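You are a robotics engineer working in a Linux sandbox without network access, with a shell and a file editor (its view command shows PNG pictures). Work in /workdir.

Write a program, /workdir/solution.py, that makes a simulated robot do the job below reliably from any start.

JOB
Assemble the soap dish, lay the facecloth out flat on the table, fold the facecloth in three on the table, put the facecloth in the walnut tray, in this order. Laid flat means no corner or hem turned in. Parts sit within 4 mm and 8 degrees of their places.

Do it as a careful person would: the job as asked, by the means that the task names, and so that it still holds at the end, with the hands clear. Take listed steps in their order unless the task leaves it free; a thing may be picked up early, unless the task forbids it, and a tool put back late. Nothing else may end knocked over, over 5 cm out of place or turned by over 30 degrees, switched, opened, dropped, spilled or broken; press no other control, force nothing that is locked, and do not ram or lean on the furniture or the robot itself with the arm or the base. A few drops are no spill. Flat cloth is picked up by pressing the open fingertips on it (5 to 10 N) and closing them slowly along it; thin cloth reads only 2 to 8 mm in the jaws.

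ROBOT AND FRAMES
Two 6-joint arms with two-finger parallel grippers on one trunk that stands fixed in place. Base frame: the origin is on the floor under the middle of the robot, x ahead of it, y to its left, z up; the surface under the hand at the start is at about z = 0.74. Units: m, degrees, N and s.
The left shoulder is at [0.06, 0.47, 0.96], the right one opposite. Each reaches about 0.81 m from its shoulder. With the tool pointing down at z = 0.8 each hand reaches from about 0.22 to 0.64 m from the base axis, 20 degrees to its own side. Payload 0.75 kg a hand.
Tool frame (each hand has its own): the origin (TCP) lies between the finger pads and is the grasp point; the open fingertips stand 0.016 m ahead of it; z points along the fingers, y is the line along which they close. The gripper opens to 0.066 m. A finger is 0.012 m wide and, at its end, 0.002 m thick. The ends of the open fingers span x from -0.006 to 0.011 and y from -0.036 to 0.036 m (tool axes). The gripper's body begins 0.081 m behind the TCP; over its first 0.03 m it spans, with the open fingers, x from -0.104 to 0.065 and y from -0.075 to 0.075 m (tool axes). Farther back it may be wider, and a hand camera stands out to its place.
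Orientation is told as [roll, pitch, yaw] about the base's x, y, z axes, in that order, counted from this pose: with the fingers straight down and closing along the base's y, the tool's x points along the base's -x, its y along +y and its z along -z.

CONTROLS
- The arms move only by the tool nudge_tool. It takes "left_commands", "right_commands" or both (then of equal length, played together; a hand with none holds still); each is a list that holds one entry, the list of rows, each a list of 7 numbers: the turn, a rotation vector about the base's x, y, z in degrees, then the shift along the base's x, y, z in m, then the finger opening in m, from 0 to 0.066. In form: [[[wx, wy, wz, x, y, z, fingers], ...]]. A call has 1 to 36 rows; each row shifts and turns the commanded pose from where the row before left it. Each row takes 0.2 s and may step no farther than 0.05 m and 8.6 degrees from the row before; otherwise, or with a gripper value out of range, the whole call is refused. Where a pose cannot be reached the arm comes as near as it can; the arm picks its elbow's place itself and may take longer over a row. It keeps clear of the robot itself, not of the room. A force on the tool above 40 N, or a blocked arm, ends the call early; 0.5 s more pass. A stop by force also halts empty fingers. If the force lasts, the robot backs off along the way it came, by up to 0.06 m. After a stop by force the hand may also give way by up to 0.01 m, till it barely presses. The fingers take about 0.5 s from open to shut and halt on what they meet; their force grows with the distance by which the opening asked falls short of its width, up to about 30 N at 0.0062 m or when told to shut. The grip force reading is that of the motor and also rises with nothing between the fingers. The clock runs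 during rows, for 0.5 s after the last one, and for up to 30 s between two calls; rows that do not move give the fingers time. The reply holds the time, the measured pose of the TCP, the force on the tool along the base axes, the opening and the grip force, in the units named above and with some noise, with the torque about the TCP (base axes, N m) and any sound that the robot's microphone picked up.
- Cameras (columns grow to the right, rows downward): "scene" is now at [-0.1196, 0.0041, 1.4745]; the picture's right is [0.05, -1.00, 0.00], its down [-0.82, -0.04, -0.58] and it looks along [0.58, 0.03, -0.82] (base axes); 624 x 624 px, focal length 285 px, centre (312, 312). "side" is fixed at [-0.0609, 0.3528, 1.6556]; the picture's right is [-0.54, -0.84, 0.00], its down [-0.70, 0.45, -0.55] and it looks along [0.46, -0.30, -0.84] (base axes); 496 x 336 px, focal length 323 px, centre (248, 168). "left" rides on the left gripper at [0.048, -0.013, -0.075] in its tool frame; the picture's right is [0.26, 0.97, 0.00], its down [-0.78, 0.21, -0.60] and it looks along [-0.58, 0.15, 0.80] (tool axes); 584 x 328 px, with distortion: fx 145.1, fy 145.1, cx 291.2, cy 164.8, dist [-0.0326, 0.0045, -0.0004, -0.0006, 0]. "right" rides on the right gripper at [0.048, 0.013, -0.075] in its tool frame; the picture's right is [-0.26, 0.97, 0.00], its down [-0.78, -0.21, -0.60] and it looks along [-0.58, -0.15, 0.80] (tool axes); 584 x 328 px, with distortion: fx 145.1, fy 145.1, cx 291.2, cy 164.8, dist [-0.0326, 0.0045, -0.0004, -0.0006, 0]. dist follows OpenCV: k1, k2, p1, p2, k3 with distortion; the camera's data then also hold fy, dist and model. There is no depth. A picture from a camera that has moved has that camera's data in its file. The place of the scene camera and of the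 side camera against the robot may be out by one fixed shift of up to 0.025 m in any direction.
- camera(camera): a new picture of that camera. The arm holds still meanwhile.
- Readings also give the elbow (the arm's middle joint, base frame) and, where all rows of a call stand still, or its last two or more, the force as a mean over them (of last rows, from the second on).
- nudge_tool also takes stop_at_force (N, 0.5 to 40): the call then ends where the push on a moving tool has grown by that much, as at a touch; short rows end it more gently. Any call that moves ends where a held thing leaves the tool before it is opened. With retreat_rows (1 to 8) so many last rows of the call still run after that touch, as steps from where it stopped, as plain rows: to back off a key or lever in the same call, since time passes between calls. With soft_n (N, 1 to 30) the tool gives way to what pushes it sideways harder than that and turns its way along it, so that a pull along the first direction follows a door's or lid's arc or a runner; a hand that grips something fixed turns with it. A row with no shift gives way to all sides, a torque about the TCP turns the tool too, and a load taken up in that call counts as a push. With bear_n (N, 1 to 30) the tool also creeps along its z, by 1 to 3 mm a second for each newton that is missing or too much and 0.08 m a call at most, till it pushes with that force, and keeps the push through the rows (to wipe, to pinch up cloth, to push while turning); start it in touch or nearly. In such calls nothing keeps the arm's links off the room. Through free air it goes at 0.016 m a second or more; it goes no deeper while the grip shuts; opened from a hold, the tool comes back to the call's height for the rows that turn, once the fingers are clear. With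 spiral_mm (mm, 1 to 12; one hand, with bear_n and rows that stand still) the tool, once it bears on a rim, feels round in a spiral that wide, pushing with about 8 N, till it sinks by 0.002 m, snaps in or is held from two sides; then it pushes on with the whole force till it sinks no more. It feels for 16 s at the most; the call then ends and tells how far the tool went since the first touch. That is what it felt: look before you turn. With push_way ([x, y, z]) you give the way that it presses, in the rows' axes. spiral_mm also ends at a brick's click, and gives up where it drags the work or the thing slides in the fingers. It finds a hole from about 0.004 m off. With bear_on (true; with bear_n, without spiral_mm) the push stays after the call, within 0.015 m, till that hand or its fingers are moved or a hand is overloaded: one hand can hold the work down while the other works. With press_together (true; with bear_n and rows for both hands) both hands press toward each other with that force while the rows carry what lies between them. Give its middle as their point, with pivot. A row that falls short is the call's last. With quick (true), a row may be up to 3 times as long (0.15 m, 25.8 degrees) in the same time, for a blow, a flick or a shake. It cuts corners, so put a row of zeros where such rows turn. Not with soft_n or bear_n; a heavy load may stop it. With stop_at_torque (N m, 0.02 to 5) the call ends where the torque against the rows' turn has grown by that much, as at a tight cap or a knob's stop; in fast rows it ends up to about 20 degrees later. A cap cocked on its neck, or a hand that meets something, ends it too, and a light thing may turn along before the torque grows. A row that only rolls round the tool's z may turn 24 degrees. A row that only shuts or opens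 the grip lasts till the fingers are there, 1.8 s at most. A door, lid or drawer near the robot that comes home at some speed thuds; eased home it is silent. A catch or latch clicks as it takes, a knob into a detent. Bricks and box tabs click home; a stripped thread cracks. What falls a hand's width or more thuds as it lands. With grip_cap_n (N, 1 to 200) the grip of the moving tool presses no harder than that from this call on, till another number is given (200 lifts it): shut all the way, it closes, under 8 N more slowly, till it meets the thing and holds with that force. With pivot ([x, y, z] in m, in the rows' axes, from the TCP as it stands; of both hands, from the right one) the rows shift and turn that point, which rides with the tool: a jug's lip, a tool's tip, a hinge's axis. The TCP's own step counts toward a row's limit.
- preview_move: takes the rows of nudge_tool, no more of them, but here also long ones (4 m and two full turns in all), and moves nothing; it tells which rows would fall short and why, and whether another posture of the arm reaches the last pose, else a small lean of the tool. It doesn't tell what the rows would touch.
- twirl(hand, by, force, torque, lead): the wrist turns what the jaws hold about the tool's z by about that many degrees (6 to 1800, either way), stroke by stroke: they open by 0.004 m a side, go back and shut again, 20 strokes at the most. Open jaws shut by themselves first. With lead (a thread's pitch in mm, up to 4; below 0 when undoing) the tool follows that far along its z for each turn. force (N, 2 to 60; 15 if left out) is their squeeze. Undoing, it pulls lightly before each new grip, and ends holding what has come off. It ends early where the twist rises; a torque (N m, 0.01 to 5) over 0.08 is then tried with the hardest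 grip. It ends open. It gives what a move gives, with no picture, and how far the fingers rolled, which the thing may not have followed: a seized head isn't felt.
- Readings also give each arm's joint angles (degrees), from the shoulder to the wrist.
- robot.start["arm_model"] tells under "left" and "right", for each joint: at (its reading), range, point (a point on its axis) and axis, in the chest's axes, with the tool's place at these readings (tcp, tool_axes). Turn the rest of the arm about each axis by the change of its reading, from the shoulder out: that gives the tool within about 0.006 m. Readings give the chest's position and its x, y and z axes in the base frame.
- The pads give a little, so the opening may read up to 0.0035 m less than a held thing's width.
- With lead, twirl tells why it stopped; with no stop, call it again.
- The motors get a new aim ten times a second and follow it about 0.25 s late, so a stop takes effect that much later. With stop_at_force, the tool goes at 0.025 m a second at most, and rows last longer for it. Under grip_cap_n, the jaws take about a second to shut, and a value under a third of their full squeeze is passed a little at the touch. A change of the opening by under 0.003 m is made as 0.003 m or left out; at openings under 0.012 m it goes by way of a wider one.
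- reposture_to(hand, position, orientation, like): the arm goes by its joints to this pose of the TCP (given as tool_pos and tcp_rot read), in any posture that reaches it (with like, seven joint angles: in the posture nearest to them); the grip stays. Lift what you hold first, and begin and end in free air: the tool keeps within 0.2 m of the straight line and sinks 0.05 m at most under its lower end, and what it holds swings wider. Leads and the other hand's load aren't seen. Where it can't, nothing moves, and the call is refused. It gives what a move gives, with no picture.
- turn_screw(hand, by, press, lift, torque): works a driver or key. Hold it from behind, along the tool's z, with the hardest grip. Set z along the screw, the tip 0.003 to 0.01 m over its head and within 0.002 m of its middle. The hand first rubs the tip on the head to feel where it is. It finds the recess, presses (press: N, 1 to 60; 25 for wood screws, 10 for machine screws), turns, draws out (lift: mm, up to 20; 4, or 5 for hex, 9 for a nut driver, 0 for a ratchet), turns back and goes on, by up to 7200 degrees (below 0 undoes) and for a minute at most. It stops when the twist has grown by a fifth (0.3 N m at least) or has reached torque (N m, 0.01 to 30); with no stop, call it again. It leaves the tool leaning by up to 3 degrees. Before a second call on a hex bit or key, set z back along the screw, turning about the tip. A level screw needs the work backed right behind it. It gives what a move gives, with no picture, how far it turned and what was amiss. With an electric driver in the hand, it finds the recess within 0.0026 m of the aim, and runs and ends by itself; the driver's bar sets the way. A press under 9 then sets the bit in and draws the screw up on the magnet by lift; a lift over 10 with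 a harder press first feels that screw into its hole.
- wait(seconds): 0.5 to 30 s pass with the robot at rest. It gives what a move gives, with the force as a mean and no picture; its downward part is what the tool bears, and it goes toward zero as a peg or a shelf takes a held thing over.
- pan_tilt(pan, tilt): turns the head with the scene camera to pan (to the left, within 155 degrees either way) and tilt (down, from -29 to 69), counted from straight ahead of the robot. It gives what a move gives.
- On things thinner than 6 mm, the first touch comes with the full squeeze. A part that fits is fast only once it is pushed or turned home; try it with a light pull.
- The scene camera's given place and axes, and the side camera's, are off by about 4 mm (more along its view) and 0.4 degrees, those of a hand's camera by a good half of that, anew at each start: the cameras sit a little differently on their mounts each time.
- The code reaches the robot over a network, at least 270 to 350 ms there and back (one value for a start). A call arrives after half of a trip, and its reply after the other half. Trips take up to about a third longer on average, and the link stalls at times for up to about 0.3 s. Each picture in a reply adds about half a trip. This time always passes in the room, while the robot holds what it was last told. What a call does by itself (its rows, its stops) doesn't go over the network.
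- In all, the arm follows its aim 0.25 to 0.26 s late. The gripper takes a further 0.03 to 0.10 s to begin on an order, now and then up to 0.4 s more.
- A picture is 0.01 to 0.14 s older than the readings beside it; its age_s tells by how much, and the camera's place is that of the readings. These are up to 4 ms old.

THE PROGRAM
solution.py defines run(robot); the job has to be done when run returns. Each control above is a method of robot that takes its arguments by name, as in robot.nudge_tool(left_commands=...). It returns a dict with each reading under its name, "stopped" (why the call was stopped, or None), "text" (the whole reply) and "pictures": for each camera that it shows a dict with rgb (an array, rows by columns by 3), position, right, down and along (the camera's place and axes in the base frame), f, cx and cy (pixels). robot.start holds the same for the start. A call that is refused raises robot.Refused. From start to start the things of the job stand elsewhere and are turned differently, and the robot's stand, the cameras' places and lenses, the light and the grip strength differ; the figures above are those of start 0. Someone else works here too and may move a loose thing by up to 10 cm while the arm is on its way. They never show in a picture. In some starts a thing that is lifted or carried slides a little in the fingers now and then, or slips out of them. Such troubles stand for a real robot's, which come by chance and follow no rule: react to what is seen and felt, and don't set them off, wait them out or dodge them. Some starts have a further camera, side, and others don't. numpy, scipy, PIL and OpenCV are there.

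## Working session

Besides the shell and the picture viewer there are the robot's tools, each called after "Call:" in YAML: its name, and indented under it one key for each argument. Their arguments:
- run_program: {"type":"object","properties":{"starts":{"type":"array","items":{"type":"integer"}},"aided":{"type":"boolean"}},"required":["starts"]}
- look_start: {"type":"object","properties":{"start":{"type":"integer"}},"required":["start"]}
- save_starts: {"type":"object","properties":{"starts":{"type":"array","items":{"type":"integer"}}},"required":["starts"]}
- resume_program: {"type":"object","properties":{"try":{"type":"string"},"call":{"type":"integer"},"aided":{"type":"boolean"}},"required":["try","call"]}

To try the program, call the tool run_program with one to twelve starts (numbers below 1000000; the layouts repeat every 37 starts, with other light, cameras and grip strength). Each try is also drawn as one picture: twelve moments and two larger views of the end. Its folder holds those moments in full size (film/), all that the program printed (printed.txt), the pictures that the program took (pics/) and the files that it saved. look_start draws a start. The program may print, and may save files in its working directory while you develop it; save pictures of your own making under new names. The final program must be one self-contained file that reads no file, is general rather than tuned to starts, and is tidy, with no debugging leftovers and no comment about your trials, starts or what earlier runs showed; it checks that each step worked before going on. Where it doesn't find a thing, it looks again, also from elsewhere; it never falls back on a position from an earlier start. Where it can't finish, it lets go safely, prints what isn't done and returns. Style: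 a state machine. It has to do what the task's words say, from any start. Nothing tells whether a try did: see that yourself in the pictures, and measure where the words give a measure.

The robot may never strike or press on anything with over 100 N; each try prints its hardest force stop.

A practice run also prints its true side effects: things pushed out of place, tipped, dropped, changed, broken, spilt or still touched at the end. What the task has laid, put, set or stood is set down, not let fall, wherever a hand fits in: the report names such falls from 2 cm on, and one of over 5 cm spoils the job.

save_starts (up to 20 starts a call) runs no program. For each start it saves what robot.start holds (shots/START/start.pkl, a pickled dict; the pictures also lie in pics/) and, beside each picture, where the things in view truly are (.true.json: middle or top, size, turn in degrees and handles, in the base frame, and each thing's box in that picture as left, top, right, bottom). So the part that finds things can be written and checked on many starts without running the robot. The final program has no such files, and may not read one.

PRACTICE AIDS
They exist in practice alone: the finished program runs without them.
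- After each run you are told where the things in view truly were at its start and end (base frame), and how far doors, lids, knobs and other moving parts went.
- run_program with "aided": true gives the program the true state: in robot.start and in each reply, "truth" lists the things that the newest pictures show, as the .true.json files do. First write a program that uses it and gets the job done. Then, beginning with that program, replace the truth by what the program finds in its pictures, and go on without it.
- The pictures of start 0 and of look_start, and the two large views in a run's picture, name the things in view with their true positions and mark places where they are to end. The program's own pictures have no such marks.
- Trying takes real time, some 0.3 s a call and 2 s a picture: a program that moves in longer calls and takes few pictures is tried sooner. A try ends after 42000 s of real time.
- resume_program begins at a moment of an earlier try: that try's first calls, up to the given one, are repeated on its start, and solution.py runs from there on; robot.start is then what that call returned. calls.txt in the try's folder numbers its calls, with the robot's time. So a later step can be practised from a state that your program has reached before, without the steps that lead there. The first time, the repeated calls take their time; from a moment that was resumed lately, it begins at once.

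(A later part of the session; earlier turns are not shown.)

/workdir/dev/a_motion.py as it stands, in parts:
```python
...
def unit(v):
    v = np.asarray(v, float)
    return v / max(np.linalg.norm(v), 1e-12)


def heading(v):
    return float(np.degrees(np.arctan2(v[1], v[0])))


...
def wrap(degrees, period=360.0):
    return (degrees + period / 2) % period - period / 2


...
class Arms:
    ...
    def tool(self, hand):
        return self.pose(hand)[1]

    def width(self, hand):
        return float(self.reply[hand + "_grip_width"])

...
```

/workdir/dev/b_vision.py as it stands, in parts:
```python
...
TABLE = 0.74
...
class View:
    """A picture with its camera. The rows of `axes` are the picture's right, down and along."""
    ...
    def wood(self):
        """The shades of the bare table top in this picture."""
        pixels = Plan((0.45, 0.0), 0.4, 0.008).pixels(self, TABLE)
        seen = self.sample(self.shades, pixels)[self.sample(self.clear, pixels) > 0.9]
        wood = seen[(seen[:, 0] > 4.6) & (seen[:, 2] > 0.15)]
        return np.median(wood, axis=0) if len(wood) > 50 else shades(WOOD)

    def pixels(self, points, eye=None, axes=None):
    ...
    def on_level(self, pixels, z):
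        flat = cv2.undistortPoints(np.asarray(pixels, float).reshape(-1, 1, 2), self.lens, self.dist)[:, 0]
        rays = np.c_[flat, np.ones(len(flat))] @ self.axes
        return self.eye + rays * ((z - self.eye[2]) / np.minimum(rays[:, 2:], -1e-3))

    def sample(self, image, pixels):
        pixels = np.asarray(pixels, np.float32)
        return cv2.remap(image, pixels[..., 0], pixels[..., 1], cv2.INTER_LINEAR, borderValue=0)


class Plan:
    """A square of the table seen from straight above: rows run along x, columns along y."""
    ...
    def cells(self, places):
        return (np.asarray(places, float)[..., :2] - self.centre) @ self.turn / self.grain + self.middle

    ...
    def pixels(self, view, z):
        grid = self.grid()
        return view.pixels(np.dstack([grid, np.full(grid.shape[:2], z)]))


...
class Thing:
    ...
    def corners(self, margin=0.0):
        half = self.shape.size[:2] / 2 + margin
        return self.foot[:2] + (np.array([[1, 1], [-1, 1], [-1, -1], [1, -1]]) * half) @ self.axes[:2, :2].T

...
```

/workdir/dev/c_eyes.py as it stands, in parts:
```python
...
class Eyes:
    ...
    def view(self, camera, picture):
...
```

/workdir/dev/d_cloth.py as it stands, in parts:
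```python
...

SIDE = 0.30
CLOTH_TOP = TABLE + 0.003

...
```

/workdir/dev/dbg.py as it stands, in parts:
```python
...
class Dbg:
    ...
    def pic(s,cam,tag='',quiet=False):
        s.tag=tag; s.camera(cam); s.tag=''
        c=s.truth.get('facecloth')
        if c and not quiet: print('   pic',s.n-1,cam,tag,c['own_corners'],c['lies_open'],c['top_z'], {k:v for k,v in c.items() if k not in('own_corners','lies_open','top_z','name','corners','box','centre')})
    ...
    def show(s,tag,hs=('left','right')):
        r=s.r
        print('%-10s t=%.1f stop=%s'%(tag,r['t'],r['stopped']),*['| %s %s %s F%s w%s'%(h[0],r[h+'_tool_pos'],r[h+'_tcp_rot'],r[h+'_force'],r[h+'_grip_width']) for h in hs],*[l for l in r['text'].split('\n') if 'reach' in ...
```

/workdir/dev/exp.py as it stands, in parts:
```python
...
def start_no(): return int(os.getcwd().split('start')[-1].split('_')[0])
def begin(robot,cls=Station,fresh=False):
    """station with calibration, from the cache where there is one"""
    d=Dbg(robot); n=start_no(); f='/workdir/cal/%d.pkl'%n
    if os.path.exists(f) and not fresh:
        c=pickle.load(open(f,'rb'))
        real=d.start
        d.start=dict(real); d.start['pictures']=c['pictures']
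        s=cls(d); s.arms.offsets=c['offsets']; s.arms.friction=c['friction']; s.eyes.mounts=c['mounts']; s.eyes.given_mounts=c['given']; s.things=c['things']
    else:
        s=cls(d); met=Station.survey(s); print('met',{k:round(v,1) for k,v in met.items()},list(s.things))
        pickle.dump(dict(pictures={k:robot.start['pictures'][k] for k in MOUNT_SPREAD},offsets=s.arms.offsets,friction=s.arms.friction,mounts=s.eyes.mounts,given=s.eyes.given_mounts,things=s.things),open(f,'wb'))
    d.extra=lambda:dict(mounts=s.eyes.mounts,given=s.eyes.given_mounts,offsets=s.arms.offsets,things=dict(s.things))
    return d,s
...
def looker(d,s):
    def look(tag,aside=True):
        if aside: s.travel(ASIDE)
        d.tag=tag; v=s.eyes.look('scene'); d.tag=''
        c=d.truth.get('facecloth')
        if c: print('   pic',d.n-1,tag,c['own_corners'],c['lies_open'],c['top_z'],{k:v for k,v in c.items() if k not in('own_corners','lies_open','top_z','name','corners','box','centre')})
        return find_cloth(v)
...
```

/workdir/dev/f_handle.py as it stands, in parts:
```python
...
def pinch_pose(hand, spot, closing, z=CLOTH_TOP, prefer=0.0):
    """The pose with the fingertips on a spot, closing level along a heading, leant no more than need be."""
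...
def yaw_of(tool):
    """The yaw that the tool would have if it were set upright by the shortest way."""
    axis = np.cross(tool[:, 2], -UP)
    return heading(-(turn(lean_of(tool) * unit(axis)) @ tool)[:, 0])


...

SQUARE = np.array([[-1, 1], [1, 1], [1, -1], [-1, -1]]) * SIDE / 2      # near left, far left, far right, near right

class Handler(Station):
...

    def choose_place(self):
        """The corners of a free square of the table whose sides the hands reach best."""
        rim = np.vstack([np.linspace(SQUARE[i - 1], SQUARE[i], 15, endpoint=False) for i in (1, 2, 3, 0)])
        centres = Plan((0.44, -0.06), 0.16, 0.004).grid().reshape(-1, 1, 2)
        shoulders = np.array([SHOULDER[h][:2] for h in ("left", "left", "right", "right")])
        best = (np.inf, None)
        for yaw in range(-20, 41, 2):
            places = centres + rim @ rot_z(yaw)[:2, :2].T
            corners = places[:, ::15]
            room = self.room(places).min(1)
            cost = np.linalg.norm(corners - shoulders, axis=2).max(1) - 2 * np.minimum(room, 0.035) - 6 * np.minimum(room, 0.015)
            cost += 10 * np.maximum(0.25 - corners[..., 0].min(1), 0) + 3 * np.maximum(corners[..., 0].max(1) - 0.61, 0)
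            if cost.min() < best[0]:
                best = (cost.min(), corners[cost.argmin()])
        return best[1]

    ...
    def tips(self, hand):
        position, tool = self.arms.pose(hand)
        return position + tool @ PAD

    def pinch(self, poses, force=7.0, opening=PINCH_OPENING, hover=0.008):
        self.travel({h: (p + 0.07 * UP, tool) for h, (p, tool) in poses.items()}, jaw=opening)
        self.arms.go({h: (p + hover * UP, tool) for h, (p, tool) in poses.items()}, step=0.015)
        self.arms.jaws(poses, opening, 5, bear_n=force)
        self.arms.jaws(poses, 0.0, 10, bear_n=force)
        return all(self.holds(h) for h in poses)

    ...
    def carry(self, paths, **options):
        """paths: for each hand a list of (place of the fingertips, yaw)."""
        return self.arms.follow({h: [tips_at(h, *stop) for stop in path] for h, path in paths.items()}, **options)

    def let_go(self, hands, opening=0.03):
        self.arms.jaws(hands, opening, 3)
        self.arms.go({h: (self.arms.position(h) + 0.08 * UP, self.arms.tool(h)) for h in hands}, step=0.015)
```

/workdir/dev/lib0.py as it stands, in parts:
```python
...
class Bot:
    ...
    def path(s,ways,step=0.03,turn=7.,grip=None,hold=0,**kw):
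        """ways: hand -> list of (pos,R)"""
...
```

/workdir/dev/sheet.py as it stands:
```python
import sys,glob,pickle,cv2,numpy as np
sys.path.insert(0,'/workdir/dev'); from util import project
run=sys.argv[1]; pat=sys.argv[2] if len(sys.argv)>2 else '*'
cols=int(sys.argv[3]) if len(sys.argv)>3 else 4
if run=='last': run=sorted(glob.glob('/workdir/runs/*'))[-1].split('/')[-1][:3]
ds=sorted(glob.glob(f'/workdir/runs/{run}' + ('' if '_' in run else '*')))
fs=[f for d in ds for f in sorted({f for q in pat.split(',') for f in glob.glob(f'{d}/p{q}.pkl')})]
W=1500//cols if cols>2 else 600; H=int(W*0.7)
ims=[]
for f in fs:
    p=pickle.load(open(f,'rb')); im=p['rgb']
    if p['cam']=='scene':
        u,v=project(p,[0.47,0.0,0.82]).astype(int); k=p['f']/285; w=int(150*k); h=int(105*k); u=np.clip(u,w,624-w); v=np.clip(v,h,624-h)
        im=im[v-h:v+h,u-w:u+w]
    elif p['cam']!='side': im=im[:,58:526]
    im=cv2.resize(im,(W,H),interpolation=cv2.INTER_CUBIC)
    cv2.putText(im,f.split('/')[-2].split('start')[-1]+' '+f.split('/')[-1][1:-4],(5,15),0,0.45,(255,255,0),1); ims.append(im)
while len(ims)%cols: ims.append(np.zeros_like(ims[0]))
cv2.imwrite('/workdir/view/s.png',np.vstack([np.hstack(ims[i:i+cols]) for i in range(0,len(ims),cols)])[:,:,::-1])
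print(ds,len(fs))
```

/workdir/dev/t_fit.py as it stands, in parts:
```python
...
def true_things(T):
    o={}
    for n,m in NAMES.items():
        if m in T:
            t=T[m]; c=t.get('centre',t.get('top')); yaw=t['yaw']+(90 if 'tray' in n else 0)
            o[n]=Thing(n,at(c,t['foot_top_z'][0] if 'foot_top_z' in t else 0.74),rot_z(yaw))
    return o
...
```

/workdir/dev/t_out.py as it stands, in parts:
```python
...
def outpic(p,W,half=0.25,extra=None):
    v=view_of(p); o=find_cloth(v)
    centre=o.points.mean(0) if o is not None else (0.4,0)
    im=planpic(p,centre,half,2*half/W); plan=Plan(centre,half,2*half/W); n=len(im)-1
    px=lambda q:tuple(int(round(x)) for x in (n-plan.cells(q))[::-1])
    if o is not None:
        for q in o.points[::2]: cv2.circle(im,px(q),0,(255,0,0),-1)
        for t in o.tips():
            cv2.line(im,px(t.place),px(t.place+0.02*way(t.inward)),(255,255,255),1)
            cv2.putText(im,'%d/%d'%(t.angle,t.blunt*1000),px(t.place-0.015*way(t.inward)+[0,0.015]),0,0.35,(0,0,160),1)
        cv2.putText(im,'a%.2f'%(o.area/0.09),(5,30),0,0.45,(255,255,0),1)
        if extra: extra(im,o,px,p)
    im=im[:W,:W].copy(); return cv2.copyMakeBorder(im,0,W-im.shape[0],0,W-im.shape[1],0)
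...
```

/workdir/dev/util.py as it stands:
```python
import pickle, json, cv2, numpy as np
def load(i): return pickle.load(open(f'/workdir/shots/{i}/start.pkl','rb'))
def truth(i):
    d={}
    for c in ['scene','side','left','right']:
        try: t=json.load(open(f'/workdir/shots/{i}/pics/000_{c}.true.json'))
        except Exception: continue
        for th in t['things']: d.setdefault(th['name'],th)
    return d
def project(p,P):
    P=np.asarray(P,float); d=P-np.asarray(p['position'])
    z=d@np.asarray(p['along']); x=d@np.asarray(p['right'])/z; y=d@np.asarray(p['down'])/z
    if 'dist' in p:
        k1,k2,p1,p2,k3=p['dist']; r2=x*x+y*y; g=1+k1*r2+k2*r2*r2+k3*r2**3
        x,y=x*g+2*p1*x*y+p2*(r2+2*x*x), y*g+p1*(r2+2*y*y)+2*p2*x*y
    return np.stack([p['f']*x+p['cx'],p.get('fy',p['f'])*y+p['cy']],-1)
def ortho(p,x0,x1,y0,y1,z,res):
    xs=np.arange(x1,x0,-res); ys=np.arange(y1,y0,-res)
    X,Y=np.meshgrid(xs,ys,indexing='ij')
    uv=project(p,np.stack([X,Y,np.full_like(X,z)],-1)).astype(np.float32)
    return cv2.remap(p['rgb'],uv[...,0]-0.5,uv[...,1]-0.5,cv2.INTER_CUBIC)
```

Call:
resume_program:
  try: "016_start11"
  call: 24
  aided: true

```text
start 11: the program ran to its end; ended at 152 s after 30 calls; force stops 0; side effects: none; picture: runs/017_start11/film.png
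truly, at the start (base frame, m): china soap dish middle [0.293, 0.243, 0.755], turned 2.0 degrees; bamboo soap rack middle [0.333, 0.325, 0.754], turned -2.0 degrees; pink rose soap middle [0.285, 0.431, 0.758], turned 2.0 degrees; facecloth middle [0.588, 0.295, 0.757], its own corners [[0.707, 0.278, 0.743], [0.597, 0.341, 0.743], [0.595, 0.371, 0.762], [0.503, 0.163, 0.743]], 36% lying open; table top [0.588, -0.128, 0.74], turned 90.0 degrees; walnut tray top [0.435, -0.373, 0.746], turned 83.0 degrees; grey soap tray middle [0.289, 0.331, 0.746], turned -88.0 degrees; walnut tray middle [0.435, -0.373, 0.753], turned -97.0 degrees
truly, at the end (base frame, m): china soap dish middle [0.293, 0.243, 0.755], turned 2.0 degrees; bamboo soap rack middle [0.333, 0.325, 0.754], turned -2.0 degrees; pink rose soap middle [0.285, 0.431, 0.758], turned 2.0 degrees; facecloth middle [0.412, -0.006, 0.753], its own corners [[0.364, -0.148, 0.747], [0.32, 0.117, 0.746], [0.393, 0.122, 0.759], [0.44, -0.135, 0.754]], 36% lying open; table top [0.588, -0.128, 0.74], turned 90.0 degrees; walnut tray top [0.435, -0.373, 0.746], turned 83.0 degrees
   pic 0 flat [[0.586, -0.107, 0.743], [0.561, 0.159, 0.743], [0.245, 0.113, 0.744], [0.268, -0.155, 0.743]] 0.97 0.752 {}
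[[ 0.248  0.114]
 [ 0.565  0.158]
 [ 0.588 -0.108]
 [ 0.271 -0.157]]
pinched    t=88.6 stop=None | l [0.2633, 0.1065, 0.7568] [-0.4, -1.0, 48.0] F[1.1, -2.9, 13.7] w0.0031 | r [0.2893, -0.1351, 0.7559] [1.3, -3.2, -31.0] F[-2.9, 0.4, 12.4] w0.0041
   pic 1 left f1pinch [[0.581, -0.11, 0.743], [0.552, 0.155, 0.743], [0.258, 0.1, 0.746], [0.282, -0.137, 0.741]] 0.96 0.755 {}
over       t=92.8 stop=None | l [0.452, 0.1196, 0.7812] [-0.8, -1.2, 48.5] F[-11.2, 9.9, 3.1] w0.0024 | r [0.4719, -0.1051, 0.776] [-0.3, -4.3, -32.9] F[-15.1, -12.2, 2.2] w0.0041
   pic 2 left f1over [[0.582, -0.11, 0.743], [0.552, 0.155, 0.743], [0.448, 0.114, 0.769], [0.464, -0.105, 0.76]] 0.6 0.775 {}
   pic 3 right f1over [[0.582, -0.11, 0.743], [0.552, 0.155, 0.743], [0.448, 0.114, 0.769], [0.464, -0.105, 0.76]] 0.6 0.775 {}
   pic 4 left f1free [[0.582, -0.11, 0.743], [0.552, 0.155, 0.743], [0.469, 0.13, 0.749], [0.513, -0.115, 0.758]] 0.61 0.762 {}
   pic 5 right f1free [[0.582, -0.11, 0.743], [0.552, 0.155, 0.743], [0.469, 0.13, 0.749], [0.513, -0.115, 0.758]] 0.61 0.762 {}
   pic 6 f1 [[0.582, -0.11, 0.743], [0.552, 0.155, 0.743], [0.469, 0.13, 0.749], [0.513, -0.115, 0.758]] 0.61 0.762 {}
pinched    t=127.3 stop=None | l [0.5589, 0.1296, 0.7581] [2.2, -9.2, -42.5] F[-15.8, 9.4, 10.9] w0.0037 | r [0.5775, -0.0765, 0.7566] [-6.0, -22.5, 59.6] F[-2.9, -1.7, 11.2] w0.0054
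   pic 7 left f2pinch [[0.581, -0.086, 0.743], [0.551, 0.137, 0.744], [0.482, 0.135, 0.749], [0.524, -0.117, 0.758]] 0.6 0.76 {}
over       t=131.6 stop=None | l [0.3747, 0.1093, 0.7837] [2.3, -1.4, -43.2] F[6.4, -10.6, 0.8] w0.0037 | r [0.401, -0.1114, 0.7899] [-4.6, -1.6, 59.2] F[10.7, 16.2, -5.5] w0.0051
   pic 8 left f2over [[0.396, -0.124, 0.776], [0.364, 0.117, 0.771], [0.392, 0.122, 0.758], [0.441, -0.134, 0.754]] 0.26 0.784 {}
   pic 9 right f2over [[0.396, -0.124, 0.776], [0.364, 0.117, 0.771], [0.392, 0.122, 0.758], [0.441, -0.134, 0.754]] 0.26 0.784 {}
   pic 10 left f2free [[0.364, -0.148, 0.747], [0.32, 0.117, 0.746], [0.393, 0.122, 0.759], [0.44, -0.135, 0.754]] 0.36 0.777 {}
   pic 11 right f2free [[0.364, -0.148, 0.747], [0.32, 0.117, 0.746], [0.393, 0.122, 0.759], [0.44, -0.135, 0.754]] 0.36 0.777 {}
   pic 12 f2 [[0.364, -0.148, 0.747], [0.32, 0.117, 0.746], [0.393, 0.122, 0.759], [0.44, -0.135, 0.754]] 0.36 0.777 {}
```

```bash
cd /workdir; python3 dev/sheet.py last '*f1*,*f2*' 3
```

```text
['/workdir/runs/017_start11'] 12
```

View /workdir/view/s.png

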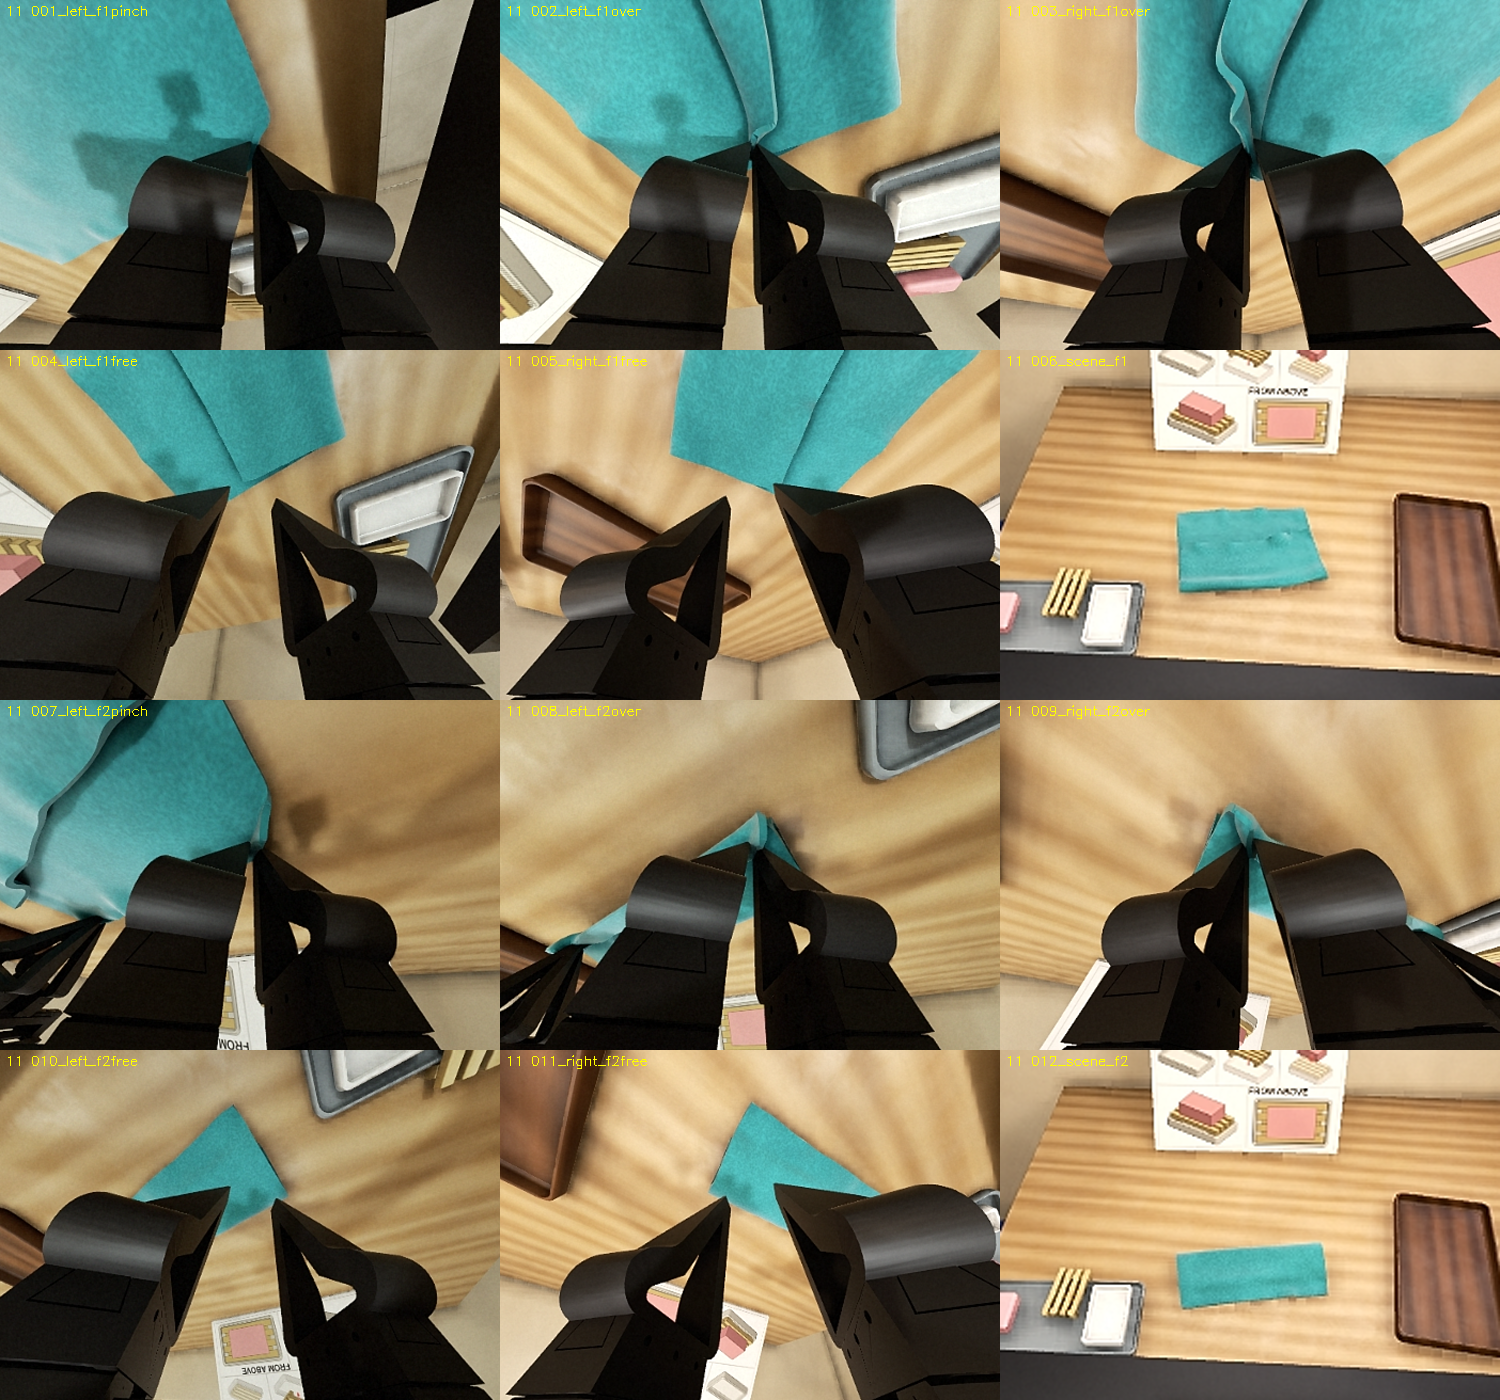

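```bash
cd /workdir; cat runs/017_start11/calls.txt | tail -4; cat > solution.py <<'EOF'
import sys; sys.path.insert(0,'/workdir/dev')
from exp import *
from f_handle import *
def run(robot):
    d,s=begin(robot,Handler); a=s.arms; look=looker(d,s)
    o=look('folded')
    (cx,cy),(w,l),ang=cv2.minAreaRect(np.float32(o.points*1000)); c=np.array([cx,cy])/1000
    if w>l: w,l,ang=l,w,ang-90
    u=way(90+wrap(ang,180)); print(c,w,l,u); l/=1000
    spot=c-u*(l/2-0.015)
    s.pinch({'right':pinch_pose('right',spot,heading(u))},opening=0.05); d.show('pinched'); d.pic('right','pinch')
    yaw=yaw_of(a.tool('right')); T=s.things['walnut tray']; t=way(T.yaw); m=T.foot[:2]
    s.carry({'right':[(at(spot+0.02*u,0.80),yaw),(at(spot+0.2*u,1.06),yaw)]}); d.show('up'); d.pic('scene','up'); d.pic('right','up')
    yaw+=T.yaw-heading(u)
    s.carry({'right':[(at(m+0.17*t,1.06),yaw)]}); d.show('over'); d.pic('scene','over'); d.pic('right','over')
    s.carry({'right':[(at(m+0.14*t,1.01),yaw),(at(m-0.09*t,0.79),yaw),(at(m-0.11*t,0.762),yaw)]}); d.show('laid'); d.pic('right','laid')
    s.let_go(['right']); d.pic('right','free'); look('in')
EOF
```

```text
51 146.2 s camera
52 146.6 s camera
53 151.8 s nudge_tool
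54 152.2 s camera
```

Call:
resume_program:
  try: "017_start11"
  call: 53
  aided: true

```text
start 11: the program ran to its end; ended at 196 s after 20 calls; force stops 0; side effects: none; picture: runs/018_start11/film.png
truly, at the start (base frame, m): china soap dish middle [0.293, 0.243, 0.755], turned 2.0 degrees; bamboo soap rack middle [0.333, 0.325, 0.754], turned -2.0 degrees; pink rose soap middle [0.285, 0.431, 0.758], turned 2.0 degrees; facecloth middle [0.588, 0.295, 0.757], its own corners [[0.707, 0.278, 0.743], [0.597, 0.341, 0.743], [0.595, 0.371, 0.762], [0.503, 0.163, 0.743]], 36% lying open; table top [0.588, -0.128, 0.74], turned 90.0 degrees; walnut tray top [0.435, -0.373, 0.746], turned 83.0 degrees; grey soap tray middle [0.289, 0.331, 0.746], turned -88.0 degrees; walnut tray middle [0.435, -0.373, 0.753], turned -97.0 degrees
truly, at the end (base frame, m): china soap dish middle [0.293, 0.243, 0.755], turned 2.0 degrees; bamboo soap rack middle [0.333, 0.325, 0.754], turned -2.0 degrees; pink rose soap middle [0.285, 0.431, 0.758], turned 2.0 degrees; facecloth middle [0.448, -0.397, 0.758], its own corners [[0.334, -0.298, 0.754], [0.593, -0.379, 0.769], [0.583, -0.461, 0.776], [0.328, -0.386, 0.759]], 36% lying open; table top [0.588, -0.128, 0.74], turned 90.0 degrees; walnut tray top [0.435, -0.373, 0.746], turned 83.0 degrees
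   pic 0 folded [[0.364, -0.148, 0.747], [0.32, 0.117, 0.746], [0.393, 0.122, 0.759], [0.44, -0.135, 0.754]] 0.36 0.777 {}
[ 0.409 -0.01 ] 129.7406463623047 288.924560546875 [-0.168  0.986]
pinched    t=170.3 stop=None | l [0.2551, 0.6919, 1.0465] [1.5, 1.9, 17.8] F[4.0, 3.8, 1.7] w0.0299 | r [0.4381, -0.1284, 0.7638] [-2.6, -3.4, 16.3] F[6.8, 7.6, 12.3] w0.0065
   pic 1 right pinch [[0.371, -0.16, 0.751], [0.325, 0.103, 0.746], [0.398, 0.11, 0.759], [0.448, -0.134, 0.751]] 0.35 0.776 {}
up         t=175.1 stop=None | l [0.2551, 0.6919, 1.0467] [1.5, 1.8, 17.8] F[1.9, 3.8, -0.8] w0.0299 | r [0.41, 0.068, 1.0893] [25.1, -29.8, 6.4] F[-12.9, -22.3, -10.6] w0.0048
   pic 2 scene up [[0.351, 0.06, 1.048], [0.399, 0.076, 0.827], [0.428, 0.095, 0.822], [0.427, 0.068, 1.083]] 0.11 1.104 {}
   pic 3 right up [[0.35, 0.061, 1.05], [0.39, 0.088, 0.829], [0.418, 0.112, 0.824], [0.427, 0.068, 1.083]] 0.12 1.103 {}
over       t=181.2 stop=None | l [0.255, 0.6918, 1.047] [1.6, 1.8, 17.8] F[2.2, 3.0, 0.3] w0.0299 | r [0.6035, -0.3978, 1.0814] [18.2, -3.0, -94.2] F[-22.1, -2.8, -11.9] w0.0041
   pic 4 scene over [[0.611, -0.329, 1.064], [0.634, -0.364, 0.804], [0.649, -0.429, 0.798], [0.599, -0.413, 1.055]] 0.09 1.086 {}
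   pic 5 right over [[0.606, -0.33, 1.062], [0.652, -0.374, 0.805], [0.663, -0.444, 0.802], [0.599, -0.413, 1.055]] 0.1 1.086 {}
laid       t=186.6 stop=None | l [0.2546, 0.692, 1.0476] [1.6, 1.7, 17.8] F[2.5, 3.2, 0.2] w0.0299 | r [0.3299, -0.3627, 0.7832] [2.0, -2.2, -90.2] F[4.3, 0.3, 5.4] w0.0041
   pic 6 right laid [[0.339, -0.296, 0.76], [0.593, -0.379, 0.769], [0.581, -0.455, 0.784], [0.326, -0.385, 0.759]] 0.34 0.796 {}
   pic 7 right free [[0.334, -0.298, 0.754], [0.593, -0.379, 0.769], [0.583, -0.461, 0.776], [0.328, -0.386, 0.759]] 0.36 0.789 {}
   pic 8 in [[0.334, -0.298, 0.754], [0.593, -0.379, 0.769], [0.583, -0.461, 0.776], [0.328, -0.386, 0.759]] 0.36 0.789 {}
```

```bash
cd /workdir; python3 - <<'EOF'
s=open('dev/sheet.py').read()
s=s.replace("u,v=project(p,[0.47,0.0,0.82]).astype(int)","c=p['truth'].get('facecloth'); u,v=project(p,c['centre'] if c else [0.47,0.0,0.82]).astype(int)").replace("w=int(150*k); h=int(105*k)","w=int(110*k); h=int(77*k)")
open('dev/sheet.py','w').write(s)
EOF
python3 dev/sheet.py last '*' 3
```

```text
['/workdir/runs/018_start11'] 9
```

View /workdir/view/s.png

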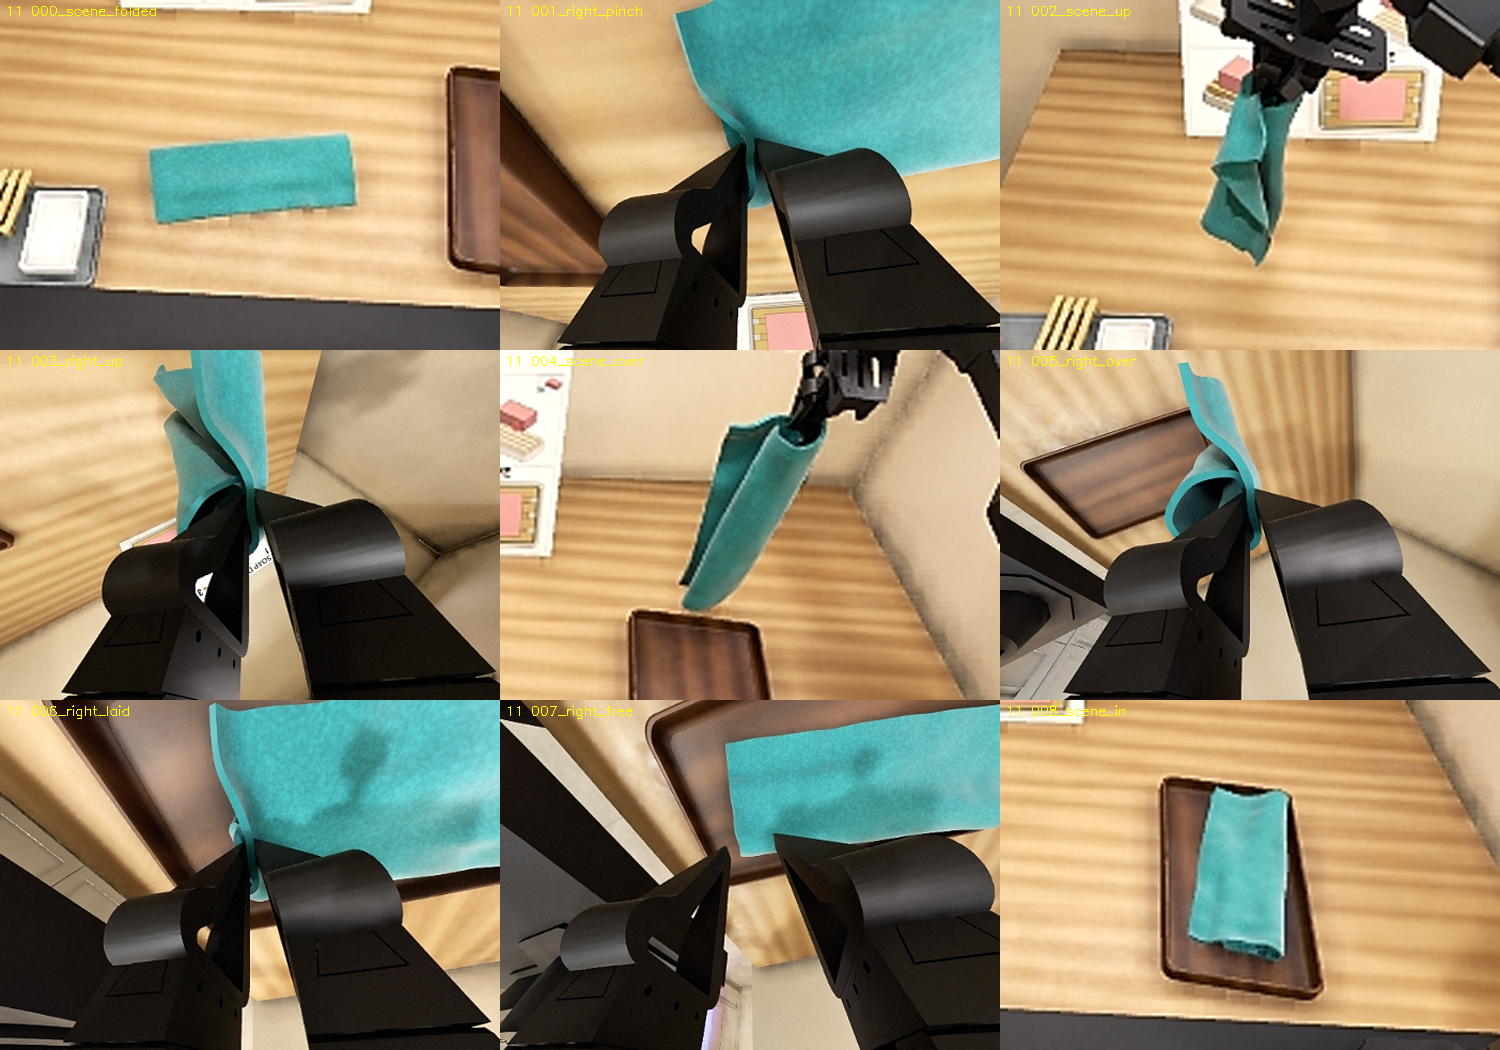

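```bash
cd /workdir; python3 - <<'EOF'
import sys; sys.path.insert(0,'dev')
from exp import *
st=load(0)
ims=[]
v=View(st['pictures']['scene']); w=View(st['pictures']['side'])
# deck edge in the scene picture, column 340
col=v.rgb[:,340].mean(1); r=np.flatnonzero(col[340:]<90)[0]+340; print(r)
im=np.ascontiguousarray(cv2.resize(np.uint8(w.rgb),None,fx=3,fy=3,interpolation=cv2.INTER_CUBIC))
for z in (0.76,0.80,0.84,0.88,0.92):
    p=v.on_level([[340,r-0.5]],z)[0]; print(z,p)
    q=w.pixels(np.array([p+[0,.15,0],p-[0,.15,0]]))*3+1
    cv2.line(im,tuple(q[0].astype(int)),tuple(q[1].astype(int)),(255,0,0),1); cv2.putText(im,str(z),tuple(q[1].astype(int)),0,.5,(255,255,0))
cv2.imwrite('view/s.png',im[:,:,::-1])
EOF
```

```text
361
0.76 [ 0.224 -0.057  0.76 ]
0.8 [ 0.205 -0.054  0.8  ]
0.84 [ 0.186 -0.05   0.84 ]
0.88 [ 0.166 -0.047  0.88 ]
0.92 [ 0.147 -0.044  0.92 ]
```

View /workdir/view/s.png

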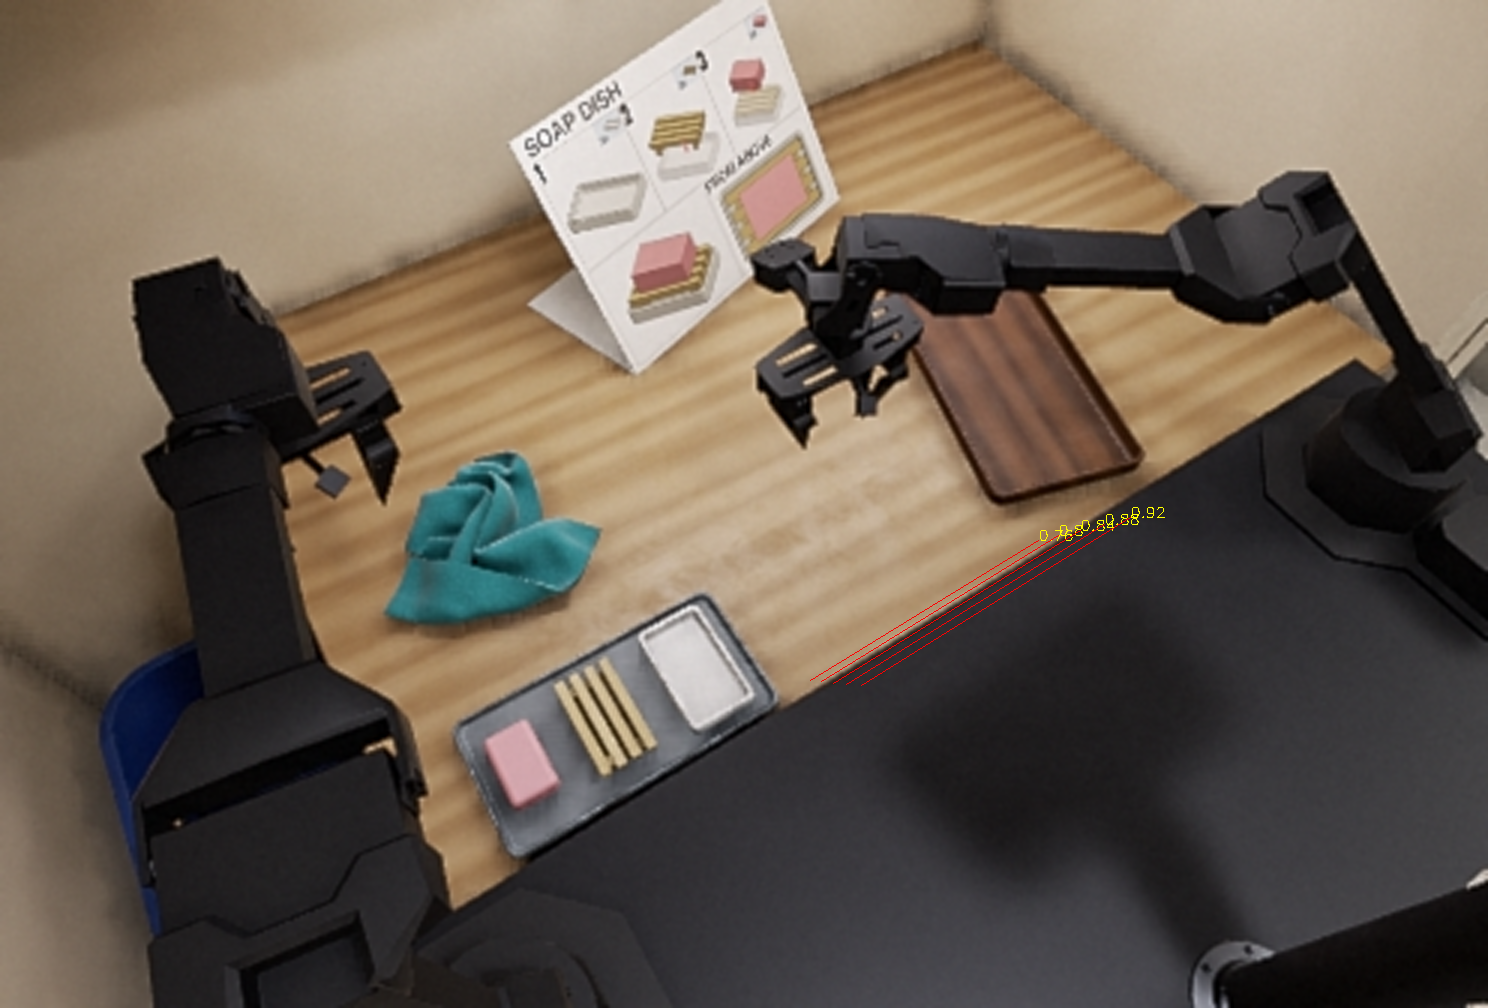

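```bash
cd /workdir; cat > dev/t_leaf.py <<'EOF'
import sys; sys.path.insert(0,'/workdir/dev')
from exp import *
from f_handle import *
from util import truth
from t_fit import true_things
def leaflet(view):
    plan=Plan((0.7,0.0),0.7,0.005)
    light,red,yellow=np.moveaxis(view.sample(view.shades,plan.pixels(view,TABLE))-view.wood(),-1,0)
    grid=plan.grid()
    white=(light>-0.15)&(yellow<-0.3)&(red>-0.7)&(grid[...,0]>0.5)&(grid[...,0]<0.95)
    labels,count=ndimage.label(cv2.morphologyEx(np.uint8(white),cv2.MORPH_OPEN,np.ones((2,2),np.uint8)))
    big=labels==1+np.argmax(np.bincount(labels.ravel())[1:])
    return big,plan
ims=[]
for i in range(37):
    st=load(i); v=View(st['pictures']['scene']); big,plan=leaflet(v); P=plan.grid()[big]
    h=Handler.__new__(Handler); h.things=true_things(truth(i)); K=h.choose_place()
    k=P[:,0].argmin(); print(i,P[k].round(2),'dist far corners',[round(np.linalg.norm(P-c,axis=1).min(),3) for c in K[1:3]],K[1:3].round(2).tolist())
    im=np.uint8(v.sample(v.rgb,plan.pixels(v,TABLE))); im[big]=im[big]//2+np.uint8([120,0,0])
    cv2.polylines(im,[np.int32(plan.cells(K)[:,::-1])],True,(0,0,255)); ims.append(im[::-1,::-1][70:250,45:232])
ims+=[ims[0]*0]*3
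cv2.imwrite('view/s.png',np.vstack([np.hstack(ims[i:i+8]) for i in range(0,40,8)])[:,:,::-1])
EOF
python3 dev/t_leaf.py | awk '{printf "%s; ", $0} END {print ""}' | sed 's/np.float64//g; s/dist far corners//g'
```

```text
0 [0.77 0.06]  [(0.23), (0.314)] [[0.55, 0.13], [0.55, -0.17]]; 1 [0.77 0.05]  [(0.225), (0.295)] [[0.55, 0.11], [0.6, -0.19]]; 2 [0.77 0.08]  [(0.226), (0.324)] [[0.55, 0.14], [0.55, -0.16]]; 3 [0.78 0.04]  [(0.242), (0.319)] [[0.54, 0.07], [0.61, -0.22]]; 4 [0.74 0.18]  [(0.186), (0.341)] [[0.55, 0.14], [0.56, -0.16]]; 5 [ 0.74 -0.14]  [(0.245), (0.16)] [[0.54, 0.07], [0.61, -0.22]]; 6 [ 0.76 -0.34]  [(0.399), (0.176)] [[0.54, 0.06], [0.61, -0.23]]; 7 [0.8  0.12]  [(0.247), (0.338)] [[0.55, 0.12], [0.59, -0.18]]; 8 [0.66 0.08]  [(0.12), (0.194)] [[0.55, 0.1], [0.6, -0.19]]; 9 [0.74 0.09]  [(0.191), (0.269)] [[0.55, 0.13], [0.58, -0.17]]; 10 [0.73 0.17]  [(0.181), (0.316)] [[0.55, 0.15], [0.55, -0.15]]; 11 [0.77 0.18]  [(0.227), (0.302)] [[0.55, 0.15], [0.55, -0.15]]; 12 [0.72 0.2 ]  [(0.177), (0.388)] [[0.55, 0.15], [0.55, -0.15]]; 13 [0.78 0.  ]  [(0.241), (0.286)] [[0.54, 0.07], [0.61, -0.23]]; 14 [ 0.7  -0.37]  [(0.39), (0.126)] [[0.54, 0.06], [0.61, -0.24]]; 15 [0.76 0.12]  [(0.213), (0.353)] [[0.55, 0.11], [0.59, -0.18]]; 16 [ 0.78 -0.34]  [(0.48), (0.263)] [[0.55, 0.13], [0.57, -0.17]]; 17 [0.8 0. ]  [(0.257), (0.276)] [[0.55, 0.11], [0.59, -0.18]]; 18 [ 0.72 -0.19]  [(0.224), (0.14)] [[0.54, 0.02], [0.61, -0.27]]; 19 [ 0.87 -0.3 ]  [(0.528), (0.35)] [[0.55, 0.15], [0.55, -0.15]]; 20 [ 0.76 -0.03]  [(0.234), (0.235)] [[0.54, 0.09], [0.61, -0.21]]; 21 [0.72 0.14]  [(0.172), (0.242)] [[0.55, 0.14], [0.56, -0.16]]; 22 [ 0.8  -0.32]  [(0.495), (0.282)] [[0.55, 0.14], [0.56, -0.16]]; 23 [0.74 0.14]  [(0.189), (0.302)] [[0.55, 0.13], [0.57, -0.17]];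 24 [0.78 0.04]  [(0.243), (0.299)] [[0.55, 0.12], [0.58, -0.17]]; 25 [ 0.76 -0.12]  [(0.266), (0.181)] [[0.54, 0.08], [0.61, -0.21]]; 26 [0.78 0.12]  [(0.231), (0.351)] [[0.55, 0.12], [0.58, -0.17]]; 27 [0.73 0.09]  [(0.181), (0.306)] [[0.55, 0.12], [0.58, -0.18]]; 28 [0.74 0.17]  [(0.19), (0.271)] [[0.55, 0.14], [0.56, -0.16]]; 29 [0.77 0.16]  [(0.22), (0.38)] [[0.55, 0.15], [0.55, -0.15]]; 30 [0.74 0.12]  [(0.187), (0.267)] [[0.55, 0.14], [0.56, -0.16]]; 31 [0.72 0.1 ]  [(0.175), (0.294)] [[0.55, 0.14], [0.55, -0.16]]; 32 [0.76 0.06]  [(0.222), (0.312)] [[0.54, 0.09], [0.61, -0.2]]; 33 [ 0.76 -0.07]  [(0.245), (0.187)] [[0.54, 0.07], [0.61, -0.23]]; 34 [0.72 0.11]  [(0.17), (0.277)] [[0.55, 0.15], [0.55, -0.15]]; 35 [0.77 0.06]  [(0.225), (0.308)] [[0.55, 0.13], [0.57, -0.17]]; 36 [ 0.8  -0.06]  [(0.273), (0.256)] [[0.54, 0.08], [0.61, -0.22]]; 
```

View /workdir/view/s.png

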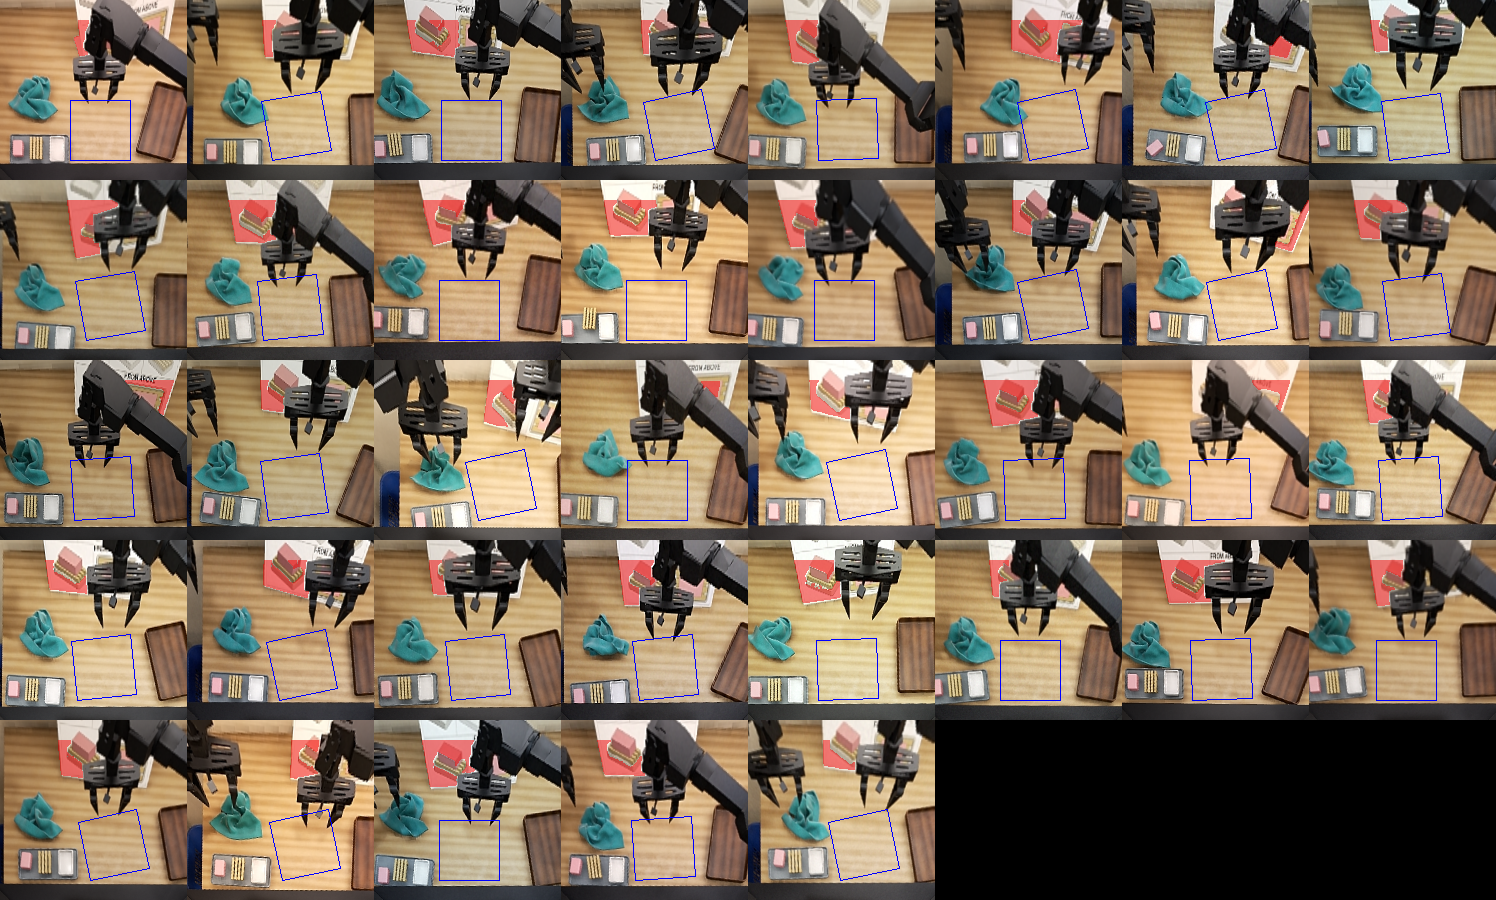

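```bash
cd /workdir; python3 - <<'EOF'
s=open('dev/d_cloth.py').read()
s=s.replace("SIDE = 0.30\n","LONG, SHORT = 0.32, 0.28\n")
open('dev/d_cloth.py','w').write(s)
s=open('dev/f_handle.py').read()
s=s.replace("SQUARE = np.array([[-1, 1], [1, 1], [1, -1], [-1, -1]]) * SIDE / 2 ","CORNERS = np.array([[-1, 1], [1, 1], [1, -1], [-1, -1]]) / 2 ")
s=s.replace("def choose_place(self):","def choose_place(self, width=SHORT):")
s=s.replace("        rim = np.vstack([np.linspace(SQUARE[i - 1], SQUARE[i], 15, endpoint=False) for i in (1, 2, 3, 0)])\n","""        own = CORNERS * [LONG + SHORT - width, width]
        rim = np.vstack([np.linspace(own[i - 1], own[i], 15, endpoint=False) for i in (1, 2, 3, 0)])
""")
s=s.replace("corners[..., 0].max(1) - 0.61","corners[..., 0].max(1) - 0.62")
open('dev/f_handle.py','w').write(s)
EOF
sed -i 's/o.area\/0.09/o.area\/0.0896/' dev/t_out.py
cat > solution.py <<'EOF'
import sys; sys.path.insert(0,'/workdir/dev')
from exp import *
from f_handle import *
def run(robot):
    d,s=begin(robot,Handler); a=s.arms; look=looker(d,s)
    o=look('before'); K=s.choose_place(); print(K.tolist())
    near=lambda o,k:min(o.tips(),key=lambda t:np.linalg.norm(t.place-d.corners()[k][:2]))
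    pair=dict(zip(HANDS,[near(o,k) for k in ((2,3) if start_no()==3 else (1,0))]))
    s.pinch({h:pinch_pose(h,t.place+0.02*way(t.inward),t.inward) for h,t in pair.items()}); d.show('pinched')
    p={h:s.tips(h) for h in HANDS}; span=np.linalg.norm(p['left']-p['right']); sg={'left':1,'right':-1}
    u=unit(K[1]-K[0]); v=unit(K[0]-K[3]); m=(K[0]+K[3])/2; spin=heading(v)-heading(p['left']-p['right'])
    yaw={h:yaw_of(a.tool(h))+spin for h in HANDS}
    yaw={h:yaw[h]+wrap(heading(v)-yaw[h],180) for h in HANDS}; print(yaw)
    stop=lambda h,x,z,w:(at(m+x*u+sg[h]*v*w/2,z),yaw[h])
    s.carry({h:[(at(p[h],0.80),yaw_of(a.tool(h))),stop(h,0.2,1.08,span)] for h in HANDS}); d.show('up'); d.pic('scene','up')
    for i in range(8):
        span=np.linalg.norm(s.tips('left')-s.tips('right'))
        s.carry({h:[stop(h,0.2,1.08,span+0.015)] for h in HANDS},free=False)
        new=np.linalg.norm(s.tips('left')-s.tips('right')); print('span %.3f gain %.4f'%(new,new-span),a.width('left'),a.width('right'),a.reply['stopped'])
        if new-span<0.006 or not all(map(s.holds,HANDS)): break
    d.pic('scene','taut')
    w=0.255
    s.carry({h:[stop(h,x,z,w) for x,z in ((0.34,1.07),(0.31,1.03),(0.06,0.785),(0.025,0.752))] for h in HANDS}); d.show('laid'); print(s.tips('left'),s.tips('right'))
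    s.let_go(HANDS); o=look('laid')
EOF
for s in 0 3 5; do tail -2 runs/016_start$s/calls.txt; done
```

```text
10 36.3 s nudge_tool
11 36.6 s camera
36 119.7 s nudge_tool
37 120.0 s camera
33 98.9 s nudge_tool
34 99.2 s camera
```

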